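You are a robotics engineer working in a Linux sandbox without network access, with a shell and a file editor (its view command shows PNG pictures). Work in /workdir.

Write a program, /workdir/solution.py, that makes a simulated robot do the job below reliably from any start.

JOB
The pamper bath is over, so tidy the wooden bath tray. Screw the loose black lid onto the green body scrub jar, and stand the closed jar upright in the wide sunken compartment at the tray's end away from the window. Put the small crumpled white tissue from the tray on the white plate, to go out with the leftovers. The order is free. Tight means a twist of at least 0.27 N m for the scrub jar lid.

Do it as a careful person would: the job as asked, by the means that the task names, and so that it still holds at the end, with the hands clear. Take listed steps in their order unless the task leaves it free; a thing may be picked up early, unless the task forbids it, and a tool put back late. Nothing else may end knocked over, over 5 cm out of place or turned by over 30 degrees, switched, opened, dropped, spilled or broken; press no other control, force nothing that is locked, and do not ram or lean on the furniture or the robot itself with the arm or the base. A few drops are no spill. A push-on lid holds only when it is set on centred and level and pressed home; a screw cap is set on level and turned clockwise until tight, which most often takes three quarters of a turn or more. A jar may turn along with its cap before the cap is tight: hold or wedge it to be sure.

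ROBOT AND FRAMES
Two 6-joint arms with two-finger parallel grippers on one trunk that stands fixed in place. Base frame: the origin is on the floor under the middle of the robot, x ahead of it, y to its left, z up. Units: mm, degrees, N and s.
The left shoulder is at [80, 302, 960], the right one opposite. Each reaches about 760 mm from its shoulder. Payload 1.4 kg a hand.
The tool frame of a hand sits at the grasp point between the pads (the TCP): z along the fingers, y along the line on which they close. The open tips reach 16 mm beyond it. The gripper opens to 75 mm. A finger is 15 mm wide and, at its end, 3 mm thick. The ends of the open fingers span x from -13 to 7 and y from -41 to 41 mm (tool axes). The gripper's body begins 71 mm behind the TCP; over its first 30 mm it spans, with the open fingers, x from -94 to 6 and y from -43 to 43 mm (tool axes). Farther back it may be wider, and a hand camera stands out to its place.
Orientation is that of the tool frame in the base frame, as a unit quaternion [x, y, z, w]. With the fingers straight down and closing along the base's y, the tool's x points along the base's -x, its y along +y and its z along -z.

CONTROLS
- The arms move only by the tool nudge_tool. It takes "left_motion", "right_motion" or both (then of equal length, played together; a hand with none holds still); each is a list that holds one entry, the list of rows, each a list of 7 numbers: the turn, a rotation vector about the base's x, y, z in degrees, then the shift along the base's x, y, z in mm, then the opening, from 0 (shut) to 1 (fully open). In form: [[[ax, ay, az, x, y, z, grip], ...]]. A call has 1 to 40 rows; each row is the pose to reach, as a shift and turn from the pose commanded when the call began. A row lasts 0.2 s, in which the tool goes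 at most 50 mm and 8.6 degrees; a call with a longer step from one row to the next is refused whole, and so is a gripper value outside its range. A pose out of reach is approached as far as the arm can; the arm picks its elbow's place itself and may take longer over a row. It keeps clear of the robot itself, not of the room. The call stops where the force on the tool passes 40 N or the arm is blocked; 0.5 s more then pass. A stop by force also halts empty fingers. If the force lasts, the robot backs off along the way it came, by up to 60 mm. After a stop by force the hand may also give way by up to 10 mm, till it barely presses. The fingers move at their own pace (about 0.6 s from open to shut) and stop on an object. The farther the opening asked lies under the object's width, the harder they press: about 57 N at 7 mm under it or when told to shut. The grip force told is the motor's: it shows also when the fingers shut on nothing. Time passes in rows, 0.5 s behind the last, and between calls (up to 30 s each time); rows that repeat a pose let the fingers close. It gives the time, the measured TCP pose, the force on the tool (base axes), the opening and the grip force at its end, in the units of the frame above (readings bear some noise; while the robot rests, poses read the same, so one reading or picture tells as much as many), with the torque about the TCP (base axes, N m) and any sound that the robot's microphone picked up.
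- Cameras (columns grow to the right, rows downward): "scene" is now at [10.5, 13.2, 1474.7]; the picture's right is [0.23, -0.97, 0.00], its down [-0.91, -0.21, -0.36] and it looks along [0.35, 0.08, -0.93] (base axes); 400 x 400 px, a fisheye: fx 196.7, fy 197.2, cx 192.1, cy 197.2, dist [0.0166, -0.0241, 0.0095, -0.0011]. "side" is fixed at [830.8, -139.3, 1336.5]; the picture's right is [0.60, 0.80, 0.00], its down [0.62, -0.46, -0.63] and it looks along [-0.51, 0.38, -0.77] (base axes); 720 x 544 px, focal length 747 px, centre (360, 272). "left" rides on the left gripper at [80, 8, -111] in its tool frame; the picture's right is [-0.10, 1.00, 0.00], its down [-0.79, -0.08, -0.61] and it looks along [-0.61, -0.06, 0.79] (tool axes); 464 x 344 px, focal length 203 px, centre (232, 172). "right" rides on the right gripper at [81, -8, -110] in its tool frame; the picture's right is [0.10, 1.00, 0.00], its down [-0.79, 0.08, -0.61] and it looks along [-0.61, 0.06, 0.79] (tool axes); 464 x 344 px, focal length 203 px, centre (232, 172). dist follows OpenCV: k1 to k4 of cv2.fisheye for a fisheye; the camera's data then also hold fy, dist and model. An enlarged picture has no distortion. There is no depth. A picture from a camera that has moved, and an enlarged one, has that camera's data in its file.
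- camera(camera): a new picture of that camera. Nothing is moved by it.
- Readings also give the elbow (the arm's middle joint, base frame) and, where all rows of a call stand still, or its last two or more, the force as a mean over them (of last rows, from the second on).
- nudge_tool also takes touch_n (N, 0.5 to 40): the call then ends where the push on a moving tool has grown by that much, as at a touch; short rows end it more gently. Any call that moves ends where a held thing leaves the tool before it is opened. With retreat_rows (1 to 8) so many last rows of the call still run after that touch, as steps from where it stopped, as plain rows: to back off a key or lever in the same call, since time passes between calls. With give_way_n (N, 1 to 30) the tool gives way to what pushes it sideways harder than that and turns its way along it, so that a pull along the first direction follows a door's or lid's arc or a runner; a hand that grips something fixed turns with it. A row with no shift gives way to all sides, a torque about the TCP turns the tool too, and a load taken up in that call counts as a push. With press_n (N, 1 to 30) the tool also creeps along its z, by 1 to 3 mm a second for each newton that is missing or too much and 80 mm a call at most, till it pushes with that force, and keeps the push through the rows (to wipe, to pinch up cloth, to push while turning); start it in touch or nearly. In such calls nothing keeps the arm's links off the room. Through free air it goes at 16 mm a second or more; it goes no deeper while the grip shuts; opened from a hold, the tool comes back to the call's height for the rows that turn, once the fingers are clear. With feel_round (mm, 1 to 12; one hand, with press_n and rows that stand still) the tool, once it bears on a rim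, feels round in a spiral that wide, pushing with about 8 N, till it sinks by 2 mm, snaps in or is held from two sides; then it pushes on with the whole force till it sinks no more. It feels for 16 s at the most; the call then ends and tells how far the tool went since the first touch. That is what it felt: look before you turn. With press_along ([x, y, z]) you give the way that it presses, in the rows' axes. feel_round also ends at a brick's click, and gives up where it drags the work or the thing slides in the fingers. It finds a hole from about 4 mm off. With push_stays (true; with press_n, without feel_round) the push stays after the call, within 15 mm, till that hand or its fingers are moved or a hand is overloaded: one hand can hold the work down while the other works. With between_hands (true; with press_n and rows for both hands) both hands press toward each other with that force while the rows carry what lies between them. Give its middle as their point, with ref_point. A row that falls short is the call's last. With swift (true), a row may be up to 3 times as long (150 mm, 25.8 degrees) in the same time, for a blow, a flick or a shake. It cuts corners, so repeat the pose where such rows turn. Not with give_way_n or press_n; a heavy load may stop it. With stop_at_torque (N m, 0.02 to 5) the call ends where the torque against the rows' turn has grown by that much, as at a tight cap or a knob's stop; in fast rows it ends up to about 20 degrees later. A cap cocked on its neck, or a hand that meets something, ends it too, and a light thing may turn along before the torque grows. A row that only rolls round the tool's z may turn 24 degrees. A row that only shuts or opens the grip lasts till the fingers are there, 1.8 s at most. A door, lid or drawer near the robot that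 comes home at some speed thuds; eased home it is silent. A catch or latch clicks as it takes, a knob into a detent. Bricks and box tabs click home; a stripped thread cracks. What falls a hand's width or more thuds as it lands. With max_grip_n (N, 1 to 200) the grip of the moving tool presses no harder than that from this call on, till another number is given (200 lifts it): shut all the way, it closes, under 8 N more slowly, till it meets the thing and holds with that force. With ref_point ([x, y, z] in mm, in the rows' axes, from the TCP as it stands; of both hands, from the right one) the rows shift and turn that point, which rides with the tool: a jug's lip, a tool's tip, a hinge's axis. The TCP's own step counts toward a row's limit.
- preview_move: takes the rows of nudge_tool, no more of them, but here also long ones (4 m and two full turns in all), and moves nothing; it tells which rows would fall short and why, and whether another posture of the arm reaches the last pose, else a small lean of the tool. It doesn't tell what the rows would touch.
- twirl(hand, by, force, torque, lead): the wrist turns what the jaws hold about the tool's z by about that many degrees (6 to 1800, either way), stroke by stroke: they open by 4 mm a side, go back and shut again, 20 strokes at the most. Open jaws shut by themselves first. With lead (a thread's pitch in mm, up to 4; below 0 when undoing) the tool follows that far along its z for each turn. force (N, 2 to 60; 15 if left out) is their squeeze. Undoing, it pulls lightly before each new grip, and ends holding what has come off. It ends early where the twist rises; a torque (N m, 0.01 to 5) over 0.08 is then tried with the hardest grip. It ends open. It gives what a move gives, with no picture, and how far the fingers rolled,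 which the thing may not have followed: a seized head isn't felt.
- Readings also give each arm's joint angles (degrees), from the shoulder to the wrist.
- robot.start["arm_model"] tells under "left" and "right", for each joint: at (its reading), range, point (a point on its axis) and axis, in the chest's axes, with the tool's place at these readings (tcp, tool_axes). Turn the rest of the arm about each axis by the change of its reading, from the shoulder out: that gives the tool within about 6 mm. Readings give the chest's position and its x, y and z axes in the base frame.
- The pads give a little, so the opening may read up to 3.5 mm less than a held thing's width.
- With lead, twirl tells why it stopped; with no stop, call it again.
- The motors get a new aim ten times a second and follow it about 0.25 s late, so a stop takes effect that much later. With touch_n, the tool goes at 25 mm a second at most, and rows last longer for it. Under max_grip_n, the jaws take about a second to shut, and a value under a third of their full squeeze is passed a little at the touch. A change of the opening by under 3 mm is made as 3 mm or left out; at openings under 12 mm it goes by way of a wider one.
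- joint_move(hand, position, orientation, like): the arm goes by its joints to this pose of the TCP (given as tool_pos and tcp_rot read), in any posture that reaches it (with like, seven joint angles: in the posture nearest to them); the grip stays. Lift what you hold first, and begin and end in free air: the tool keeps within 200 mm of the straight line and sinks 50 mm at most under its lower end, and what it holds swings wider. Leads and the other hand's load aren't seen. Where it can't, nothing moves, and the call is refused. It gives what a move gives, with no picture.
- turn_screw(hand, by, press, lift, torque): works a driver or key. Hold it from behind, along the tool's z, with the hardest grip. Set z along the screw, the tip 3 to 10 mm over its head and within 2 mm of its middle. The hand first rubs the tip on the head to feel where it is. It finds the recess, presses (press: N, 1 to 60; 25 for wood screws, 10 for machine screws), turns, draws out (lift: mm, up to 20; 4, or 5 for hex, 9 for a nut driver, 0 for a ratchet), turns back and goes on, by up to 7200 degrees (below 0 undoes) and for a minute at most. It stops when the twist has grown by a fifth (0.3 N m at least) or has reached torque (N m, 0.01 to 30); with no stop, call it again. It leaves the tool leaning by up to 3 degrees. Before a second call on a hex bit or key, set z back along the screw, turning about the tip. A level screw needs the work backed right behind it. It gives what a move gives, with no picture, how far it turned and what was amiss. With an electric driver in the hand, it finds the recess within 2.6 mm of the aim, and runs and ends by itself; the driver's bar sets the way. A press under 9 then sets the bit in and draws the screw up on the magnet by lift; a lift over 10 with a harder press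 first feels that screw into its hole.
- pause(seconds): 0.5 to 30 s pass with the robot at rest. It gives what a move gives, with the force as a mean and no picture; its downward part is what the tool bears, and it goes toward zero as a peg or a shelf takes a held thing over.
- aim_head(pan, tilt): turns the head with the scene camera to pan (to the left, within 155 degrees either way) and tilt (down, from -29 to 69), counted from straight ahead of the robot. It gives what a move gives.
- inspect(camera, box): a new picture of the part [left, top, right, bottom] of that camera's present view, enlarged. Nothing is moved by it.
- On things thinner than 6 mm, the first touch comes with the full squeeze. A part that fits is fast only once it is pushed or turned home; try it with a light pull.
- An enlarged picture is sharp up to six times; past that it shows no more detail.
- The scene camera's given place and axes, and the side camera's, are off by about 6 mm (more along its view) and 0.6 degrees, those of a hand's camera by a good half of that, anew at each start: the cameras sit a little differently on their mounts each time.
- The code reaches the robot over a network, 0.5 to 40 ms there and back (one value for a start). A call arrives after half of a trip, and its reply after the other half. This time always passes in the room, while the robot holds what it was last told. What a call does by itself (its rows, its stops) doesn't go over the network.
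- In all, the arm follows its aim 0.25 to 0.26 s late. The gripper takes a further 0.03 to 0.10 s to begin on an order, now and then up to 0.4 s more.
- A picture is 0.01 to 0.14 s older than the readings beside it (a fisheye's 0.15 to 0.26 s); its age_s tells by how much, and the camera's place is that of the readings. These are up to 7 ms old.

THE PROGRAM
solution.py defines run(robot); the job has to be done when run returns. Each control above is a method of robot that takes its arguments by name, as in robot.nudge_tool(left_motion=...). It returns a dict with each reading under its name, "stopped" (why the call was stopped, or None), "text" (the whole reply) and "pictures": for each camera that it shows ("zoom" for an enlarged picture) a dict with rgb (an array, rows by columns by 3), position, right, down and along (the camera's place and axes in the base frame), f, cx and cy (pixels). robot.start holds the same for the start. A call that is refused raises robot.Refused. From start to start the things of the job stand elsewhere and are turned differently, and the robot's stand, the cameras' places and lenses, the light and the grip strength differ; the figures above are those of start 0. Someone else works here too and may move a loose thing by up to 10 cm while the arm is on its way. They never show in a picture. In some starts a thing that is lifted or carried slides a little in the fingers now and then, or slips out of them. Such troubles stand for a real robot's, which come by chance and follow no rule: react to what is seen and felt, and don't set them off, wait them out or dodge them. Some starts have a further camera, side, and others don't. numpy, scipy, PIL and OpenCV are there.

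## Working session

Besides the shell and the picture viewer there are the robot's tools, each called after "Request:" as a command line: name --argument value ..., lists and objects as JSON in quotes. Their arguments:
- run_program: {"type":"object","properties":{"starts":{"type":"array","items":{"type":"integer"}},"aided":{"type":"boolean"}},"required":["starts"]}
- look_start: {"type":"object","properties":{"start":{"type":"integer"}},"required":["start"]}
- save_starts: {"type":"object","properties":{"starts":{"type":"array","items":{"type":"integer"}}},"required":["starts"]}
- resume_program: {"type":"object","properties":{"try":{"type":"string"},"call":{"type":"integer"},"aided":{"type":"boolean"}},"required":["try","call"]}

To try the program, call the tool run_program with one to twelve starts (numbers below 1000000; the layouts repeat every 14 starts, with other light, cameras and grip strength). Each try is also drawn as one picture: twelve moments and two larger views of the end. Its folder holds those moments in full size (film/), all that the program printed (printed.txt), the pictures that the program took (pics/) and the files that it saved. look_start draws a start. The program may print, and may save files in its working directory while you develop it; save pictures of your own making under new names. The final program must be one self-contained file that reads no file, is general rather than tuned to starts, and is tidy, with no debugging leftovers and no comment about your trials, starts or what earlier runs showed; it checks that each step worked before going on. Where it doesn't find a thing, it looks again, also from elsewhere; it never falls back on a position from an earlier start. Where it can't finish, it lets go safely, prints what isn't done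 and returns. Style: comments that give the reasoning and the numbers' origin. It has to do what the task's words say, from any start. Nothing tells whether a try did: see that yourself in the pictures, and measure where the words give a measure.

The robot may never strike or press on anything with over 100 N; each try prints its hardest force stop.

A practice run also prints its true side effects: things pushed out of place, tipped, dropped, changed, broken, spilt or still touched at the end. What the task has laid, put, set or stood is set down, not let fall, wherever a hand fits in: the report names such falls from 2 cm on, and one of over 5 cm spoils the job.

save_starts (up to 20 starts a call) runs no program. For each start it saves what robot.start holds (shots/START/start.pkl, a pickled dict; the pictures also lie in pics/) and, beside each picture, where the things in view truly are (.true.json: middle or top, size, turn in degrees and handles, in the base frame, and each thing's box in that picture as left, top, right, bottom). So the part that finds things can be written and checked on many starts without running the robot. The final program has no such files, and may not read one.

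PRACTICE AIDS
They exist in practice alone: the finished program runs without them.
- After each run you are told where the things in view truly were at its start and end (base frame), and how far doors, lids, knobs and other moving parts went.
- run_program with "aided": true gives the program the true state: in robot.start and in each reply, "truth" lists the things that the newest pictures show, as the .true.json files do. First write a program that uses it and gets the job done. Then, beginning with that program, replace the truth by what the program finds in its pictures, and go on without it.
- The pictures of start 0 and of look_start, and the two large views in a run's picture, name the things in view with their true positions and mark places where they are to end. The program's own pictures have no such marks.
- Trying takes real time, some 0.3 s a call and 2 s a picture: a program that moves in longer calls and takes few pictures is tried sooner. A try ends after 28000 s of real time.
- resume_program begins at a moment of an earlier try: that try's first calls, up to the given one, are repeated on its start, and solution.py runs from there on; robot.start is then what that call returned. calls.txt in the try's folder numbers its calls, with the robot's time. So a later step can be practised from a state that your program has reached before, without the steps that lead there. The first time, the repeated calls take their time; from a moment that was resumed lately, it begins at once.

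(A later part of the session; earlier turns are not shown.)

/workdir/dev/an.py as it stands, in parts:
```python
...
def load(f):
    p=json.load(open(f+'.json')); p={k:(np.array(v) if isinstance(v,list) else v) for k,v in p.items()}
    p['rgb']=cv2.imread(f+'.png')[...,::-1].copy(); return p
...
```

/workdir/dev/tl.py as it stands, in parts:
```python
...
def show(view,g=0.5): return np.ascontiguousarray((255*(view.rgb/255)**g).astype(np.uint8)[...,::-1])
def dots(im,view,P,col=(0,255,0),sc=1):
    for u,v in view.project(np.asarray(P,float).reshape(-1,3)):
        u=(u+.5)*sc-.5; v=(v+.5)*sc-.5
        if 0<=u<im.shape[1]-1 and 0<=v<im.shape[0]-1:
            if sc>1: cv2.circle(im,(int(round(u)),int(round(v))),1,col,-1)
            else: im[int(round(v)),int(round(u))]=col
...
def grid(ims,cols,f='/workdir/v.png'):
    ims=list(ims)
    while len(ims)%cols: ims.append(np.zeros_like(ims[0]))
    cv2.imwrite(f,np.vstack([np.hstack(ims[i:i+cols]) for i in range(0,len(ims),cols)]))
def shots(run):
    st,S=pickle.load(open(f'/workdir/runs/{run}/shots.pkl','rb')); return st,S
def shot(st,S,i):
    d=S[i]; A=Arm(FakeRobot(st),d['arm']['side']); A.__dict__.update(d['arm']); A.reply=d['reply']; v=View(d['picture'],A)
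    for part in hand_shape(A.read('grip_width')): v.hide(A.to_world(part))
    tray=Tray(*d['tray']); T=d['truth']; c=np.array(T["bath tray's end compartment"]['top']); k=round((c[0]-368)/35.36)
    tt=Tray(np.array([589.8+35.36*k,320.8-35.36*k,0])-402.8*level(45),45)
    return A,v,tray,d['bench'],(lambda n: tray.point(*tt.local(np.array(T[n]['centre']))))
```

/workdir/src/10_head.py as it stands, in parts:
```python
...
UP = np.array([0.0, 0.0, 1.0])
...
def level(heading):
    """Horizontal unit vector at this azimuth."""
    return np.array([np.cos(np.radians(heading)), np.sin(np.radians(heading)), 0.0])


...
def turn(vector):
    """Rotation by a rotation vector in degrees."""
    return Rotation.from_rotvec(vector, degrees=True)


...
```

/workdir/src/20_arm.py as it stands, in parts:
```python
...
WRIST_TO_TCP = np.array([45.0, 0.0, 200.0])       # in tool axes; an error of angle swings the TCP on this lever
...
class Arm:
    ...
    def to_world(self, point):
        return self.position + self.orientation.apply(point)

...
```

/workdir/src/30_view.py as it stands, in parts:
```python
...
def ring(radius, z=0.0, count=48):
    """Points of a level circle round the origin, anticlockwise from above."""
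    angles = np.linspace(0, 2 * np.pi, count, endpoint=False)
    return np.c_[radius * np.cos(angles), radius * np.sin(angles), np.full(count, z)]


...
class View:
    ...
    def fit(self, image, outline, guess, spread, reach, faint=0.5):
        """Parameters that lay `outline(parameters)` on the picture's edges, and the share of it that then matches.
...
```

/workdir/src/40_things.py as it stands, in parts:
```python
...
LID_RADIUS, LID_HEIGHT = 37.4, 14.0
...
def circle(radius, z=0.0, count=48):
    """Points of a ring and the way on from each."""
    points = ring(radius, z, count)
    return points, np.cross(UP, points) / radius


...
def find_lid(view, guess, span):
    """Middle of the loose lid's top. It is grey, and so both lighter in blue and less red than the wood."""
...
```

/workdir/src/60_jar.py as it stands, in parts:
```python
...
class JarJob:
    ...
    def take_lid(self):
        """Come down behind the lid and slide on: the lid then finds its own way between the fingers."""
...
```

Request:
run_program --starts '[1012,2113,3214,4315,5416,6517,70618,80719,90820,100921]' --aided true

```text
start 1012: the program ran to its end; ended at 240 s after 123 calls; force stops 0; side effects: none; picture: runs/040_start1012/film.png
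truly, at the start (base frame, mm): body scrub jar middle [424.0, 167.0, 629.0], turned -65.0 degrees; bath tray's end compartment top [403.0, 64.0, 570.0], turned -45.0 degrees; crumpled tissue middle [629.0, 400.0, 604.0], turned -15.0 degrees; snack plate middle [608.0, 238.0, 598.0], turned -45.0 degrees; scrub jar lid middle [516.0, 106.0, 595.0], turned -45.0 degrees; crumpled wrapper middle [595.0, 363.0, 599.0], turned -35.0 degrees; orange slice middle [687.0, 369.0, 733.0], turned -52.0 degrees
truly, at the end (base frame, mm): body scrub jar middle [408.0, 63.0, 611.0], turned -158.0 degrees; bath tray's end compartment top [403.0, 64.0, 570.0], turned -45.0 degrees; crumpled tissue middle [594.0, 241.0, 609.0], turned -5.0 degrees; snack plate middle [608.0, 238.0, 598.0], turned -45.0 degrees; scrub jar lid middle [408.0, 63.0, 648.0], turned -41.0 degrees
truly, parts that move: wire book rest turns from 0 (shut) to 35 (open) degrees: -0 at the start, -0 to -0 on the way, -0 at the end

start 2113: the program ran to its end; ended at 249 s after 131 calls; force stops 0; side effects: none; picture: runs/040_start2113/film.png
truly, at the start (base frame, mm): body scrub jar middle [391.0, 204.0, 629.0], turned 22.0 degrees; bath tray's end compartment top [368.0, 99.0, 570.0], turned -45.0 degrees; crumpled tissue middle [594.0, 436.0, 604.0], turned -15.0 degrees; snack plate middle [573.0, 273.0, 598.0], turned -45.0 degrees; orange slice middle [651.0, 404.0, 733.0], turned -52.0 degrees; crumpled wrapper middle [560.0, 399.0, 599.0], turned -35.0 degrees; wine glass middle [662.0, 416.0, 697.0], turned -45.0 degrees; lime slice middle [662.0, 416.0, 721.0], turned -50.0 degrees; orange slice middle [672.0, 426.0, 722.0], turned -44.0 degrees;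 scrub jar lid middle [481.0, 141.0, 595.0], turned -45.0 degrees; chocolate bar middle [621.0, 306.0, 604.0], turned -56.0 degrees; bath tray middle [590.0, 321.0, 580.0], turned -45.0 degrees; cheese slice middle [606.0, 235.0, 606.0], turned -33.0 degrees; cheese slice middle [605.0, 236.0, 602.0], turned -38.0 degrees
truly, at the end (base frame, mm): body scrub jar middle [372.0, 89.0, 611.0], turned -76.0 degrees; bath tray's end compartment top [368.0, 99.0, 570.0], turned -45.0 degrees; crumpled tissue middle [550.0, 290.0, 609.0], turned -13.0 degrees; snack plate middle [573.0, 273.0, 598.0], turned -45.0 degrees; scrub jar lid middle [372.0, 89.0, 648.0], turned -46.0 degrees; crumpled wrapper middle [560.0, 399.0, 599.0], turned -35.0 degrees; orange slice middle [651.0, 404.0, 733.0], turned -52.0 degrees; wine glass middle [662.0, 416.0, 697.0], turned -45.0 degrees; lime slice middle [662.0, 416.0, 721.0], turned -50.0 degrees
truly, parts that move: wire book rest turns from 0 (shut) to 35 (open) degrees: -0 at the start, -0 to -0 on the way, -0 at the end

start 3214: the program ran to its end; ended at 242 s after 126 calls; force stops 0; side effects: none; picture: runs/040_start3214/film.png
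truly, at the start (base frame, mm): body scrub jar middle [456.0, 177.0, 629.0], turned 50.0 degrees; bath tray's end compartment top [403.0, 64.0, 570.0], turned -45.0 degrees; crumpled tissue middle [629.0, 400.0, 604.0], turned -15.0 degrees; snack plate middle [608.0, 238.0, 598.0], turned -45.0 degrees; scrub jar lid middle [516.0, 106.0, 595.0], turned -45.0 degrees; orange slice middle [687.0, 369.0, 733.0], turned -52.0 degrees; crumpled wrapper middle [595.0, 363.0, 599.0], turned -35.0 degrees; wine glass middle [697.0, 380.0, 697.0], turned -45.0 degrees; lime slice middle [698.0, 381.0, 721.0], turned -50.0 degrees; orange slice middle [708.0, 390.0, 722.0], turned -44.0 degrees
truly, at the end (base frame, mm): body scrub jar middle [404.0, 62.0, 611.0], turned -38.0 degrees; bath tray's end compartment top [403.0, 64.0, 570.0], turned -45.0 degrees; crumpled tissue middle [594.0, 241.0, 609.0], turned -7.0 degrees; snack plate middle [608.0, 238.0, 598.0], turned -45.0 degrees; scrub jar lid middle [404.0, 62.0, 647.0], turned -44.0 degrees
truly, parts that move: wire book rest turns from 0 (shut) to 35 (open) degrees: -0 at the start, -0 to -0 on the way, -0 at the end

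start 4315: the program ran to its end; ended at 32 s after 22 calls; force stops 0; side effects: none; picture: runs/040_start4315/film.png
truly, at the start (base frame, mm): body scrub jar middle [448.0, 166.0, 629.0], turned -51.0 degrees; bath tray's end compartment top [403.0, 64.0, 570.0], turned -45.0 degrees; crumpled tissue middle [629.0, 400.0, 604.0], turned -15.0 degrees; snack plate middle [608.0, 238.0, 598.0], turned -45.0 degrees; scrub jar lid middle [516.0, 106.0, 595.0], turned -45.0 degrees; orange slice middle [687.0, 369.0, 733.0], turned -52.0 degrees; crumpled wrapper middle [595.0, 363.0, 599.0], turned -35.0 degrees; wine glass middle [697.0, 380.0, 697.0], turned -45.0 degrees; lime slice middle [698.0, 381.0, 721.0], turned -50.0 degrees; orange slice middle [708.0, 390.0, 722.0], turned -44.0 degrees; chocolate bar middle [656.0, 270.0, 604.0], turned -56.0 degrees; cheese slice middle [642.0, 200.0, 606.0], turned -33.0 degrees; cheese slice middle [640.0, 201.0, 602.0], turned -38.0 degrees; bath tray middle [625.0, 286.0, 580.0], turned -45.0 degrees
truly, at the end (base frame, mm): body scrub jar middle [431.0, 131.0, 631.0], turned -48.0 degrees; bath tray's end compartment top [403.0, 64.0, 570.0], turned -45.0 degrees; crumpled tissue middle [629.0, 400.0, 604.0], turned -15.0 degrees; snack plate middle [608.0, 238.0, 598.0], turned -45.0 degrees; scrub jar lid middle [516.0, 106.0, 595.0], turned -45.0 degrees; cheese slice middle [642.0, 200.0, 606.0], turned -33.0 degrees; cheese slice middle [640.0, 201.0, 602.0], turned -38.0 degrees; chocolate bar middle [656.0, 270.0, 604.0], turned -56.0 degrees; bath tray middle [625.0, 286.0, 580.0], turned -45.0 degrees; crumpled wrapper middle [595.0, 363.0, 599.0], turned -35.0 degrees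; orange slice middle [686.0, 369.0, 735.0], turned -52.0 degrees; wine glass middle [697.0, 380.0, 697.0], turned -45.0 degrees; lime slice middle [698.0, 381.0, 721.0], turned -50.0 degrees; make-up cloth middle [814.0, 197.0, 647.0], its own corners [[777.0, 156.0, 594.0], [860.0, 237.0, 603.0], [847.0, 235.0, 591.0], [762.0, 158.0, 597.0]], 12% lying open; orange slice middle [708.0, 390.0, 722.0], turned -44.0 degrees; wire book rest middle [817.0, 233.0, 667.0], turned to -0.0 degrees (shut 0.0, open 35.0)
truly, parts that move: wire book rest turns from 0 (shut) to 35 (open) degrees: -0 at the start, -0 to -0 on the way, -0 at the end

start 5416: the program ran to its end; ended at 250 s after 132 calls; force stops 0; side effects: none; picture: runs/040_start5416/film.png
truly, at the start (base frame, mm): body scrub jar middle [438.0, 153.0, 629.0], turned -137.0 degrees; bath tray's end compartment top [403.0, 64.0, 570.0], turned -45.0 degrees; crumpled tissue middle [629.0, 400.0, 604.0], turned -15.0 degrees; snack plate middle [608.0, 238.0, 598.0], turned -45.0 degrees; scrub jar lid middle [516.0, 106.0, 595.0], turned -45.0 degrees; crumpled wrapper middle [595.0, 363.0, 599.0], turned -35.0 degrees; orange slice middle [687.0, 369.0, 733.0], turned -52.0 degrees; cheese slice middle [642.0, 200.0, 606.0], turned -33.0 degrees; cheese slice middle [640.0, 201.0, 602.0], turned -38.0 degrees; chocolate bar middle [656.0, 270.0, 604.0], turned -56.0 degrees; bath tray middle [625.0, 286.0, 580.0], turned -45.0 degrees; wine glass middle [697.0, 380.0, 697.0], turned -45.0 degrees; lime slice middle [698.0, 381.0, 721.0], turned -50.0 degrees; orange slice middle [708.0, 390.0, 722.0], turned -44.0 degrees
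truly, at the end (base frame, mm): body scrub jar middle [406.0, 62.0, 611.0], turned 134.0 degrees; bath tray's end compartment top [403.0, 64.0, 570.0], turned -45.0 degrees; crumpled tissue middle [604.0, 236.0, 609.0], turned -16.0 degrees; snack plate middle [608.0, 238.0, 598.0], turned -45.0 degrees; scrub jar lid middle [406.0, 62.0, 647.0], turned -42.0 degrees
truly, parts that move: wire book rest turns from 0 (shut) to 35 (open) degrees: -0 at the start, -0 to -0 on the way, -0 at the end

start 6517: the program ran to its end; ended at 253 s after 135 calls; force stops 0; side effects: none; picture: runs/040_start6517/film.png
truly, at the start (base frame, mm): body scrub jar middle [402.0, 207.0, 629.0], turned -143.0 degrees; bath tray's end compartment top [368.0, 99.0, 570.0], turned -45.0 degrees; crumpled tissue middle [594.0, 436.0, 604.0], turned -15.0 degrees; snack plate middle [573.0, 273.0, 598.0], turned -45.0 degrees; scrub jar lid middle [481.0, 141.0, 595.0], turned -45.0 degrees; orange slice middle [651.0, 404.0, 733.0], turned -52.0 degrees; crumpled wrapper middle [560.0, 399.0, 599.0], turned -35.0 degrees; wine glass middle [662.0, 416.0, 697.0], turned -45.0 degrees; lime slice middle [662.0, 416.0, 721.0], turned -50.0 degrees; orange slice middle [672.0, 426.0, 722.0], turned -44.0 degrees; chocolate bar middle [621.0, 306.0, 604.0], turned -56.0 degrees; bath tray middle [590.0, 321.0, 580.0], turned -45.0 degrees; cheese slice middle [606.0, 235.0, 606.0], turned -33.0 degrees; cheese slice middle [605.0, 236.0, 602.0], turned -38.0 degrees
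truly, at the end (base frame, mm): body scrub jar middle [371.0, 92.0, 611.0], turned 122.0 degrees; bath tray's end compartment top [368.0, 99.0, 570.0], turned -45.0 degrees; crumpled tissue middle [560.0, 279.0, 609.0], turned -8.0 degrees; snack plate middle [573.0, 273.0, 598.0], turned -45.0 degrees; scrub jar lid middle [371.0, 92.0, 647.0], turned -46.0 degrees; crumpled wrapper middle [560.0, 399.0, 599.0], turned -35.0 degrees; orange slice middle [651.0, 404.0, 733.0], turned -52.0 degrees; wine glass middle [662.0, 416.0, 697.0], turned -45.0 degrees
truly, parts that move: wire book rest turns from 0 (shut) to 35 (open) degrees: -0 at the start, -0 to -0 on the way, -0 at the end

start 70618: the program ran to its end; ended at 251 s after 132 calls; force stops 0; side effects: none; picture: runs/040_start70618/film.png
truly, at the start (base frame, mm): body scrub jar middle [387.0, 204.0, 629.0], turned 30.0 degrees; bath tray's end compartment top [368.0, 99.0, 570.0], turned -45.0 degrees; crumpled tissue middle [594.0, 436.0, 604.0], turned -15.0 degrees; snack plate middle [573.0, 273.0, 598.0], turned -45.0 degrees; orange slice middle [651.0, 404.0, 733.0], turned -52.0 degrees; crumpled wrapper middle [560.0, 399.0, 599.0], turned -35.0 degrees; scrub jar lid middle [481.0, 141.0, 595.0], turned -45.0 degrees; wine glass middle [662.0, 416.0, 697.0], turned -45.0 degrees; lime slice middle [662.0, 416.0, 721.0], turned -50.0 degrees; cheese slice middle [606.0, 235.0, 606.0], turned -33.0 degrees; chocolate bar middle [621.0, 306.0, 604.0], turned -56.0 degrees; cheese slice middle [605.0, 236.0, 602.0], turned -38.0 degrees; bath tray middle [590.0, 321.0, 580.0], turned -45.0 degrees
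truly, at the end (base frame, mm): body scrub jar middle [374.0, 92.0, 611.0], turned -66.0 degrees; bath tray's end compartment top [368.0, 99.0, 570.0], turned -45.0 degrees; crumpled tissue middle [576.0, 273.0, 609.0], turned 4.0 degrees; snack plate middle [573.0, 273.0, 598.0], turned -45.0 degrees; scrub jar lid middle [374.0, 92.0, 648.0], turned -46.0 degrees; crumpled wrapper middle [560.0, 399.0, 599.0], turned -35.0 degrees; orange slice middle [651.0, 404.0, 733.0], turned -52.0 degrees; wine glass middle [662.0, 416.0, 697.0], turned -45.0 degrees; lime slice middle [662.0, 416.0, 721.0], turned -50.0 degrees
truly, parts that move: wire book rest turns from 0 (shut) to 35 (open) degrees: -0 at the start, -0 to -0 on the way, -0 at the end

start 80719: the program ran to its end; ended at 247 s after 130 calls; force stops 0; side effects: none; picture: runs/040_start80719/film.png
truly, at the start (base frame, mm): body scrub jar middle [399.0, 199.0, 629.0], turned 70.0 degrees; bath tray's end compartment top [368.0, 99.0, 570.0], turned -45.0 degrees; crumpled tissue middle [594.0, 436.0, 604.0], turned -15.0 degrees; snack plate middle [573.0, 273.0, 598.0], turned -45.0 degrees; scrub jar lid middle [481.0, 141.0, 595.0], turned -45.0 degrees; orange slice middle [651.0, 404.0, 733.0], turned -52.0 degrees; crumpled wrapper middle [560.0, 399.0, 599.0], turned -35.0 degrees; wine glass middle [662.0, 416.0, 697.0], turned -45.0 degrees; lime slice middle [662.0, 416.0, 721.0], turned -50.0 degrees; orange slice middle [672.0, 426.0, 722.0], turned -44.0 degrees; chocolate bar middle [621.0, 306.0, 604.0], turned -56.0 degrees; bath tray middle [590.0, 321.0, 580.0], turned -45.0 degrees; cheese slice middle [606.0, 235.0, 606.0], turned -33.0 degrees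; cheese slice middle [605.0, 236.0, 602.0], turned -38.0 degrees
truly, at the end (base frame, mm): body scrub jar middle [370.0, 99.0, 611.0], turned -21.0 degrees; bath tray's end compartment top [368.0, 99.0, 570.0], turned -45.0 degrees; crumpled tissue middle [557.0, 281.0, 609.0], turned -7.0 degrees; snack plate middle [573.0, 273.0, 598.0], turned -45.0 degrees; scrub jar lid middle [370.0, 99.0, 648.0], turned -43.0 degrees; crumpled wrapper middle [560.0, 399.0, 599.0], turned -35.0 degrees; orange slice middle [651.0, 404.0, 733.0], turned -52.0 degrees; wine glass middle [662.0, 416.0, 697.0], turned -45.0 degrees
truly, parts that move: wire book rest turns from 0 (shut) to 35 (open) degrees: -0 at the start, -0 to -0 on the way, -0 at the end

start 90820: the program ran to its end; ended at 243 s after 127 calls; force stops 0; side effects: none; picture: runs/040_start90820/film.png
truly, at the start (base frame, mm): body scrub jar middle [387.0, 204.0, 629.0], turned 30.0 degrees; bath tray's end compartment top [368.0, 99.0, 570.0], turned -45.0 degrees; crumpled tissue middle [594.0, 436.0, 604.0], turned -15.0 degrees; snack plate middle [573.0, 273.0, 598.0], turned -45.0 degrees; crumpled wrapper middle [560.0, 399.0, 599.0], turned -35.0 degrees; scrub jar lid middle [481.0, 141.0, 595.0], turned -45.0 degrees; orange slice middle [651.0, 404.0, 733.0], turned -52.0 degrees; wine glass middle [662.0, 416.0, 697.0], turned -45.0 degrees; lime slice middle [662.0, 416.0, 721.0], turned -50.0 degrees; orange slice middle [672.0, 426.0, 722.0], turned -44.0 degrees; chocolate bar middle [621.0, 306.0, 604.0], turned -56.0 degrees; bath tray middle [590.0, 321.0, 580.0], turned -45.0 degrees; cheese slice middle [606.0, 235.0, 606.0], turned -33.0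 degrees; cheese slice middle [605.0, 236.0, 602.0], turned -38.0 degrees
truly, at the end (base frame, mm): body scrub jar middle [370.0, 99.0, 611.0], turned -61.0 degrees; bath tray's end compartment top [368.0, 99.0, 570.0], turned -45.0 degrees; crumpled tissue middle [571.0, 273.0, 609.0], turned 1.0 degrees; snack plate middle [573.0, 273.0, 598.0], turned -45.0 degrees; scrub jar lid middle [370.0, 99.0, 648.0], turned -44.0 degrees; crumpled wrapper middle [560.0, 399.0, 599.0], turned -35.0 degrees; orange slice middle [651.0, 404.0, 733.0], turned -52.0 degrees; wine glass middle [662.0, 416.0, 697.0], turned -45.0 degrees; lime slice middle [662.0, 416.0, 721.0], turned -50.0 degrees; orange slice middle [672.0, 426.0, 722.0], turned -44.0 degrees
truly, parts that move: wire book rest turns from 0 (shut) to 35 (open) degrees: -0 at the start, -0 to -0 on the way, -0 at the end

start 100921: the program ran to its end; ended at 247 s after 132 calls; force stops 0; side effects: none; picture: runs/040_start100921/film.png
truly, at the start (base frame, mm): body scrub jar middle [399.0, 199.0, 629.0], turned 70.0 degrees; bath tray's end compartment top [368.0, 99.0, 570.0], turned -45.0 degrees; crumpled tissue middle [594.0, 436.0, 604.0], turned -15.0 degrees; snack plate middle [573.0, 273.0, 598.0], turned -45.0 degrees; orange slice middle [651.0, 404.0, 733.0], turned -52.0 degrees; crumpled wrapper middle [560.0, 399.0, 599.0], turned -35.0 degrees; wine glass middle [662.0, 416.0, 697.0], turned -45.0 degrees; lime slice middle [662.0, 416.0, 721.0], turned -50.0 degrees; orange slice middle [672.0, 426.0, 722.0], turned -44.0 degrees; scrub jar lid middle [481.0, 141.0, 595.0], turned -45.0 degrees; chocolate bar middle [621.0, 306.0, 604.0], turned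 -56.0 degrees; bath tray middle [590.0, 321.0, 580.0], turned -45.0 degrees; cheese slice middle [606.0, 235.0, 606.0], turned -33.0 degrees; cheese slice middle [605.0, 236.0, 602.0], turned -38.0 degrees
truly, at the end (base frame, mm): body scrub jar middle [370.0, 96.0, 611.0], turned -21.0 degrees; bath tray's end compartment top [368.0, 99.0, 570.0], turned -45.0 degrees; crumpled tissue middle [560.0, 286.0, 609.0], turned -3.0 degrees; snack plate middle [573.0, 273.0, 598.0], turned -45.0 degrees; crumpled wrapper middle [560.0, 399.0, 599.0], turned -35.0 degrees; scrub jar lid middle [370.0, 96.0, 647.0], turned -44.0 degrees; orange slice middle [651.0, 404.0, 733.0], turned -52.0 degrees; wine glass middle [662.0, 416.0, 697.0], turned -45.0 degrees; lime slice middle [662.0, 416.0, 721.0], turned -50.0 degrees
truly, parts that move: wire book rest turns from 0 (shut) to 35 (open) degrees: -0 at the start, -0 to -0 on the way, -0 at the end
```

```bash
cd /workdir; grep -v '^ *$' runs/040_start4315/printed.txt | cut -c1-200; cd dev; python3 - <<'E'
from tl import *
TR=pickle.load(open(f'/workdir/runs/040_start4315/trace.pkl','rb'))
for r in TR[14:]:
    t=r['truth'].get('body scrub jar',{})
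    print(r['n'],r['who'][:2],r['time_s'],r['left_tool_pos'],r['left_grip_width'],r['left_grip_force'],r['left_ft_force'],t.get('centre'),t.get('tilt'),r['stopped'])
print([r for r in TR if r['stopped']][0]['text'][:400])
E
python3 ev.py 040 12 | grep -v 'start_thread\|put_lid\|swing_jar'
```

```text
     find_tissue [-79.3 482.7 604. ] 0.80
lens [  86.9   10.3 -117.1] [  80.1   -8.9 -108.5] [-41.1 193.3 588. ] [ 49.3 196.9 602. ] [-79.3 482.7 604. ]
  [0] overlook L [  9.1 188.5 770.3] h-45 w74.9 F[-5.4  2.6  1.5] Tz0.09 | jar [-40.8 193.1 629. ] t0 y-51 lid [ 49.7 198.7 595. ] t0 y-45
     corr [-0.5 -0.3  2.8] [-1.5  6.3  2.3] skew [-0.5 -0.3  2.8] m0.93
== survey call 8 t14.2 L [  3.6 192.  772.6] h-42 w74.9 F[-5.4  2.6  1.5] Tz0.09 | jar [-40.8 193.1 629. ] t0 y-51 lid [ 49.7 198.7 595. ] t0 y-45
  [1] move_jar L [-44.4 191.5 712.9] h-45 w74.9 F[-2.  -0.2  1.7] Tz-0.02 | jar [-40.8 193.1 629. ] t0 y-51 lid [ 49.7 198.7 595. ] t0 y-45
     corr [ 0.  -0.1 -0.3] [-2.4 -1.9  1.1] skew [-0.5 -0.4  2.5] m0.94
  [2] move_jar L [-44.8 188.4 714. ] h-45 w74.9 F[-2.  -0.2  1.7] Tz-0.02 | jar [-40.8 193.1 629. ] t0 y-51 lid [ 49.7 198.7 595. ] t0 y-45
     find_mouth [-41.8 192.2 670.5] 0.59
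  [3] move_jar L [-42.3 193.  693.6] h-44 w74.9 F[-3.6  0.3  1.9] Tz-0.05 | jar [-40.8 193.1 629. ] t0 y-51 lid [ 49.7 198.7 595. ] t0 y-45
     corr [-0.   0.1 -0.1] [-0.2 -0.3  0.4] skew [-0.5 -0.3  2.4] m0.90
  [4] move_jar L [-42.2 192.7 694. ] h-44 w74.9 F[-3.6  0.3  1.9] Tz-0.05 | jar [-40.8 193.1 629. ] t0 y-51 lid [ 49.7 198.7 595. ] t0 y-45
     find_mouth [-41.6 192.1 670.2] 0.62
   STOP nudge_tool stopped in row 9 (left hand): the held thing left the tool; the commanded pose is now the measured one
ands + commands[-1:])
    ~~~~~~~~~^^^^^^^^^^^^^^^^^^^^^^^^^^
  File "solution.py", line 180, in send
    raise Trouble(f"the {self.side} arm was stopped: {self.reply['stopped']}")
<run_path>.Trouble: the left arm was stopped: stopped in row 9 (left hand): the held thing left the tool; the commanded pose is now the measured one
L [ -5.7 121.5 696.3] h-45 w0.0 F[ 2.4 -0.2 -0.7] Tz0.02 R [ 206.4 -226.2  850.2] h20 w74.9 F[ 3.3  0.5 -1.7] Tz-0.05
jar [-28.1 156.3 631. ] t5 y-48 lid [ 49.7 198.7 595. ] t0 y-45
time_s: 31.5
left_tool_pos: [424.7, 91.2, 693.1]
left_tcp_rot: [0.395, 0.908, -0.055, 0.131]
left_ft_force: [2.4, -0.2, -0.7]
left_ft_torque: [0.0, 0.07, 0.02]
left_grip_width: 0.0
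left_grip_force: 44.0
left_joint angles: [29.7, 51.6, 0.0, 100.3, 12.3, 85.4, -16.6]
left_elbow: [256.9, 188.0, 1123.9]
right_tool_pos: [328.0, -301.4, 850.4]
right_tcp_rot: [-0.172, 0.985, -0.004, 0.0]
right_ft_force: 
040_start1012
040_start2113
  ub jar call 23 move_jar>lower>settle world [  5.  -9. -14.] hand [22.6  4.7 42.4]->[13.8  1.9 50.7] w67.7->67.7 tilt 2->1
040_start3214
040_start4315
  ub jar call 21 move_jar>go>follow world [-13. -37. -15.] hand [ 9.4 -0.6 45.1]->[35.9 31.9 57.4] w67.2->0.0 tilt 1->5
040_start5416
040_start6517
040_start70618
040_start80719

040_start90820
  ar lid call 35 take_lid>go>follow world [ 7. -3.  0.] hand [-28.2  11.2  24.6]->[-5.8 13.5 14.4] w75.2->75.2 tilt 0->0
040_start100921
```

```bash
cd /workdir/dev; cat > w4.py <<'E'
from tl import *
for d in sorted(glob.glob('/workdir/runs/039_start*')+glob.glob('/workdir/runs/040_start*')):
    TR=pickle.load(open(d+'/trace.pkl','rb')); out={}
    for r in TR:
        if r['name']!='nudge_tool' or r['left_grip_force']<5: continue
        who=set(r['who']); name='body scrub jar' if 'move_jar' in who else 'crumpled tissue' if who&{'take','put'} else 'scrub jar lid' if who&{'take_lid'} or 'put_lid' in who else None
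        t=r['truth'].get(name)
        if not t: continue
        R=Rotation.from_quat(r['left_tcp_rot']); c=np.array(t['centre']); sk,off=r['tool']
        tcp=np.array(r['left_tool_pos'])+off+(sk*R).apply(WRIST_TO_TCP)-R.apply(WRIST_TO_TCP)
        out.setdefault(name[-3:],[]).append(((sk*R).inv().apply(c-tcp),t['tilt'],r['left_grip_width']))
    print(d.split('_')[-1][5:].rjust(6),' | '.join(f"{k} d{np.linalg.norm(np.diff([x[0] for x in v],axis=0),axis=1).max():.0f} t{[x[1] for x in v][:5]} w{v[0][2]}-{v[-1][2]}" for k,v in out.items()), [r['left_grip_force'] for r in TR if r['left_grip_force']>5][0])
E
python3 w4.py
```

```text
     1 jar d4 t[0, 0, 1, 0, 0] w67.2-67.2 | lid d5 t[0, 0, 0, 1, 20] w73.6-73.6 | sue d5 t[0, 0, 0, 28, 28] w24.1-22.3 55.0
    10 jar d6 t[0, 0, 1, 0, 0] w67.0-67.0 | lid d6 t[0, 1, 1, 1, 20] w73.5-73.5 | sue d5 t[0, 0, 1, 24, 24] w24.0-22.0 54.9
    11 jar d7 t[0, 1, 1, 0, 1] w66.7-66.7 | lid d7 t[0, 1, 1, 0, 20] w73.7-73.7 | sue d6 t[0, 0, 1, 24, 24] w24.2-23.3 58.5
     2 jar d3 t[0, 0, 0, 1, 1] w66.5-66.5 | lid d2 t[0, 0, 0, 1, 19] w73.6-73.6 | sue d5 t[0, 0, 0, 24, 25] w23.7-21.8 58.2
     3 jar d4 t[0, 1, 1, 1, 1] w67.2-67.2 | lid d3 t[0, 0, 0, 0, 20] w73.7-73.7 | sue d5 t[1, 1, 1, 28, 29] w23.2-23.0 56.6
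    34 jar d4 t[0, 1, 2, 0, 0] w67.0-66.8 | lid d4 t[0, 0, 0, 1, 20] w73.4-73.4 | sue d3 t[6, 6, 6, 22, 23] w24.4-21.8 60.4
     4 jar d2 t[1, 1, 1, 1, 0] w67.0-67.0 | lid d3 t[0, 0, 0, 0, 20] w73.6-73.6 | sue d6 t[1, 1, 1, 28, 28] w24.8-22.6 52.0
     5 jar d4 t[1, 1, 1, 1, 1] w67.2-67.2 | lid d5 t[0, 0, 0, 1, 1] w73.4-73.4 | sue d4 t[0, 0, 1, 28, 29] w24.8-23.5 55.9
     6 jar d6 t[0, 1, 1, 0, 0] w67.0-66.2 | lid d4 t[0, 0, 0, 1, 1] w73.4-73.4 | sue d6 t[1, 1, 2, 17, 17] w24.5-23.8 59.9
     7 jar d12 t[0, 1, 2, 1, 0] w66.7-66.0 | lid d9 t[0, 0, 0, 1, 19] w73.6-73.6 | sue d10 t[0, 0, 1, 28, 28] w24.4-22.1 58.3
     8 jar d4 t[0, 1, 0, 1, 1] w67.5-67.5 | lid d5 t[0, 1, 0, 0, 20] w73.5-73.5 | sue d5 t[0, 0, 0, 27, 27] w24.8-24.8 54.7
     9 jar d6 t[0, 1, 2, 0, 0] w67.6-67.6 | lid d7 t[0, 0, 0, 1, 20] w73.6-73.6 | sue d5 t[0, 0, 0, 25, 26] w23.2-22.0 58.1
100921 jar d6 t[0, 0, 1, 0, 0] w67.5-67.5 | lid d5 t[0, 0, 0, 1, 20] w73.3-73.1 | sue d7 t[1, 1, 1, 24, 24] w25.0-23.4 58.1
  1012 jar d2 t[1, 1, 1, 1, 1] w67.0-67.0 | lid d4 t[0, 0, 0, 0, 20] w73.4-73.4 | sue d4 t[3, 3, 3, 25, 25] w23.5-21.6 51.9
  2113 jar d12 t[0, 0, 2, 1, 1] w67.7-67.7 | lid d12 t[0, 0, 1, 1, 20] w73.6-73.4 | sue d9 t[0, 0, 2, 28, 28] w25.1-23.5 50.2
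  3214 jar d5 t[0, 1, 0, 1, 1] w67.3-67.3 | lid d5 t[0, 1, 1, 0, 20] w73.6-73.6 | sue d4 t[0, 0, 1, 23, 24] w24.6-22.4 55.6
  4315 jar d44 t[0, 1, 5] w67.2-0.0 56.8
  5416 jar d3 t[0, 0, 1, 0, 0] w67.5-67.5 | lid d2 t[0, 1, 0, 1, 20] w73.4-73.4 | sue d3 t[2, 2, 2, 29, 30] w24.4-22.7 59.5
  6517 jar d10 t[0, 1, 3, 2, 2] w66.7-65.9 | lid d12 t[0, 0, 0, 1, 20] w73.5-73.5 | sue d10 t[1, 1, 2, 24, 25] w24.5-22.0 57.3
 70618 jar d3 t[0, 1, 1, 1, 0] w66.4-66.4 | lid d2 t[0, 1, 1, 1, 20] w73.4-73.4 | sue d7 t[1, 1, 1, 28, 29] w22.7-22.3 57.6
 80719 jar d4 t[0, 0, 1, 1, 0] w67.6-67.4 | lid d8 t[0, 1, 1, 1, 20] w73.6-73.6 | sue d7 t[0, 0, 1, 27, 28] w24.8-22.3 58.3
 90820 jar d4 t[0, 1, 1, 1, 1] w66.4-66.4 | lid d2 t[0, 0, 0, 1, 0] w73.6-73.6 | sue d6 t[0, 1, 0, 31, 31] w24.8-21.6 58.0
```

```bash
cd /workdir/dev; python3 - <<'E'
from tl import *
for d in ('039_start7','040_start6517','040_start2113'):
    TR=pickle.load(open(f'/workdir/runs/{d}/trace.pkl','rb')); print(d); prev=None
    for r in TR:
        if r['name']!='nudge_tool' or r['left_grip_force']<5: continue
        who=set(r['who']); name='body scrub jar' if 'move_jar' in who else 'crumpled tissue' if who&{'take','put'} else 'scrub jar lid' if who&{'take_lid','put_lid'} else None
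        t=r['truth'].get(name)
        if not t: continue
        R=Rotation.from_quat(r['left_tcp_rot']); c=np.array(t['centre']); raw=np.array(r['left_tool_pos'])
        if prev and prev[0]==name: print('  ',r['n'],name[-4:],'read step',(raw-prev[1]).round(),'true-read',((c-prev[2])-(raw-prev[1])).round(),'tilt',t['tilt'],'w',r['left_grip_width']) if np.linalg.norm((c-prev[2])-(raw-prev[1]))>4.5 else None
        prev=(name,raw,c)
E
```

```text
039_start7
   19  jar read step [ -40. -109.   -1.] true-read [ 3.  7. -2.] tilt 2 w 66.0
   42  lid read step [-87. -74.   1.] true-read [ 3.  5. -1.] tilt 1 w 73.6
   45  lid read step [-46.  41.   8.] true-read [ 4. -8. -3.] tilt 19 w 73.6
   48  lid read step [ 11. -12. -14.] true-read [-4.  4.  3.] tilt 1 w 73.6
   113 ssue read step [-10. -79.   0.] true-read [-1.  6. -1.] tilt 1 w 24.4
   114 ssue read step [ -1. -77.  -5.] true-read [-6.  4.  5.] tilt 28 w 24.4
040_start6517
   22  jar read step [ -35. -115.   -1.] true-read [ 6.  8. -2.] tilt 3 w 65.9
   46  lid read step [-96. -69.  -0.] true-read [ 4.  5. -2.] tilt 1 w 73.5
   49  lid read step [-46.  40.   2.] true-read [ 4. -8.  1.] tilt 20 w 73.5
   54  lid read step [ 12. -14. -10.] true-read [-4.  4.  1.] tilt 1 w 73.5
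   123 ssue read step [ -9. -82.  -1.] true-read [-1.  6.  0.] tilt 2 w 24.3
   124 ssue read step [ -6. -81.  -2.] true-read [-5.  4.  5.] tilt 24 w 24.3
040_start2113
   21  jar read step [ -24. -110.    1.] true-read [ 5. 10. -1.] tilt 2 w 67.7
   45  lid read step [-89. -68.  -0.] true-read [ 5.  6. -1.] tilt 1 w 73.4
   48  lid read step [-43.  43.   4.] true-read [ 3. -9.  1.] tilt 20 w 73.4
   51  lid read step [ 12. -12. -10.] true-read [-4.  5.  0.] tilt 2 w 73.4
   119 ssue read step [-13. -77.  -2.] true-read [-1.  7.  1.] tilt 2 w 23.5
   120 ssue read step [ -4. -79.  -4.] true-read [-7.  4.  6.] tilt 28 w 23.5
```

```bash
cd /workdir/dev
cat > w5.py <<'E'
from tl import *
def tilted(axis, t): return turn(t).apply(axis)
def fit5(view, guess, axis, spread):
    points, ahead = circle(LID_RADIUS, count=64)
    base = Rotation.align_vectors([axis],[UP])[0]
    def outline(c):
        r = turn([c[3],c[4],0])*base
        return guess + c[:3] + r.apply(points), r.apply(ahead)
    c, m = view.fit(view.blue, outline, np.zeros(5), np.array([5,5,5,spread,spread]), 8)
    return guess+c[:3], c[3:], m
rows={}; ims=[]
for d in sorted(glob.glob('/workdir/runs/039_start*')+glob.glob('/workdir/runs/040_start*')):
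    run=d.split('/')[-1]
    if '4315' in run: continue
    st,S=shots(run); J=pickle.load(open(d+'/take_lid.pkl','rb'))['objs'][3]
    idx=[i for i,x in enumerate(S) if x['where']=='see_lid']; pl=[i for i,x in enumerate(S) if x['where']=='put_lid']
    for tag,i in zip(('far','near','grip','air'),idx+[pl[1]]):
        A,v,tray,b,tru=shot(st,S,i); ax=np.array([level(-45),level(45),UP])
        g=A.to_world(J['lid_in_hand']) if tag=='air' else find_lid(v,b['lid'],30 if tag=='far' else 16)[0]
        p3,_,m3=fit5(v,g,UP,.01); p,t,m=fit5(v,g,UP,6.)
        rows.setdefault(tag,[]).append(np.r_[ax@(p3-g),m3*100,ax@(p-p3),ax[:2,:2]@t,m*100])
        if tag=='air' and len(ims)<8: im=show(v); dots(im,v,p+turn([*t,0]).apply(ring(LID_RADIUS))); ims.append(cv2.resize(im,(464,344)))
    TR=pickle.load(open(d+'/trace.pkl','rb')); R=[r for r in TR if 'put_lid' in r['who'] and 'settle' in r['who']][-1]
    rows.setdefault('hook',[]).append(ax@(np.array(R['truth']['scrub jar lid']['centre'])-R['truth']['body scrub jar']['centre']))
for k,v in rows.items(): v=np.array(v); print(k,'\n mean',v.mean(0),'\n std ',v.std(0),'\n min ',v.min(0),'\n max ',v.max(0))
grid(ims,4)
E
python3 w5.py
```

```text
far 
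 mean [-1.6  0.4  1.6 86.5 -0.1  0.1  0.1 -0.4  0.  87.7] 
 std  [1.4 0.7 1.4 5.6 0.3 0.1 0.3 0.3 0.3 5. ] 
 min  [-4.6 -0.2 -1.5 73.4 -0.7 -0.1 -0.6 -1.2 -0.8 76.6] 
 max  [ 1.5  2.2  4.5 95.3  0.4  0.2  0.7  0.2  0.9 96.9]
near 
 mean [-0.7 -0.   0.4 77.8  0.4 -0.  -0.3 -0.3 -0.3 80.7] 
 std  [0.8 0.3 0.4 6.3 0.4 0.1 0.3 0.3 0.3 3.6] 
 min  [-3.3 -0.3 -0.1 54.7 -0.5 -0.2 -1.4 -1.6 -0.9 75. ] 
 max  [ 0.2  1.3  1.6 87.5  1.7  0.1  0.4  0.3  0.5 90.6]
grip 
 mean [-0.5 -0.1  0.3 53.3 -0.3  0.2  0.2 -0.3  0.2 55.2] 
 std  [0.5 0.3 0.3 5.6 1.  0.3 0.6 0.4 0.5 4.7] 
 min  [-1.2 -0.7 -0.4 42.2 -2.9 -0.2 -0.7 -1.3 -0.4 48.9] 
 max  [ 1.   0.4  0.7 61.4  1.3  0.9  2.1  0.4  1.4 68.8]
air 
 mean [-1.5  0.2  1.5 23.6  0.1 -0.2 -0.3 -1.  -0.  25.4] 
 std  [1.3 0.8 1.1 4.6 1.4 0.8 1.6 1.6 1.4 5.4] 
 min  [-5.5 -1.1 -1.1 14.  -3.3 -1.4 -2.7 -3.6 -2.1 15.9] 
 max  [ 0.6  2.2  3.8 32.6  2.1  1.4  3.   1.8  2.8 37.2]
hook 
 mean [-16.1  -1.4  54.9] 
 std  [1.6 2.1 1.2] 
 min  [-19.1  -4.9  53. ] 
 max  [-12.7   2.1  57. ]
```

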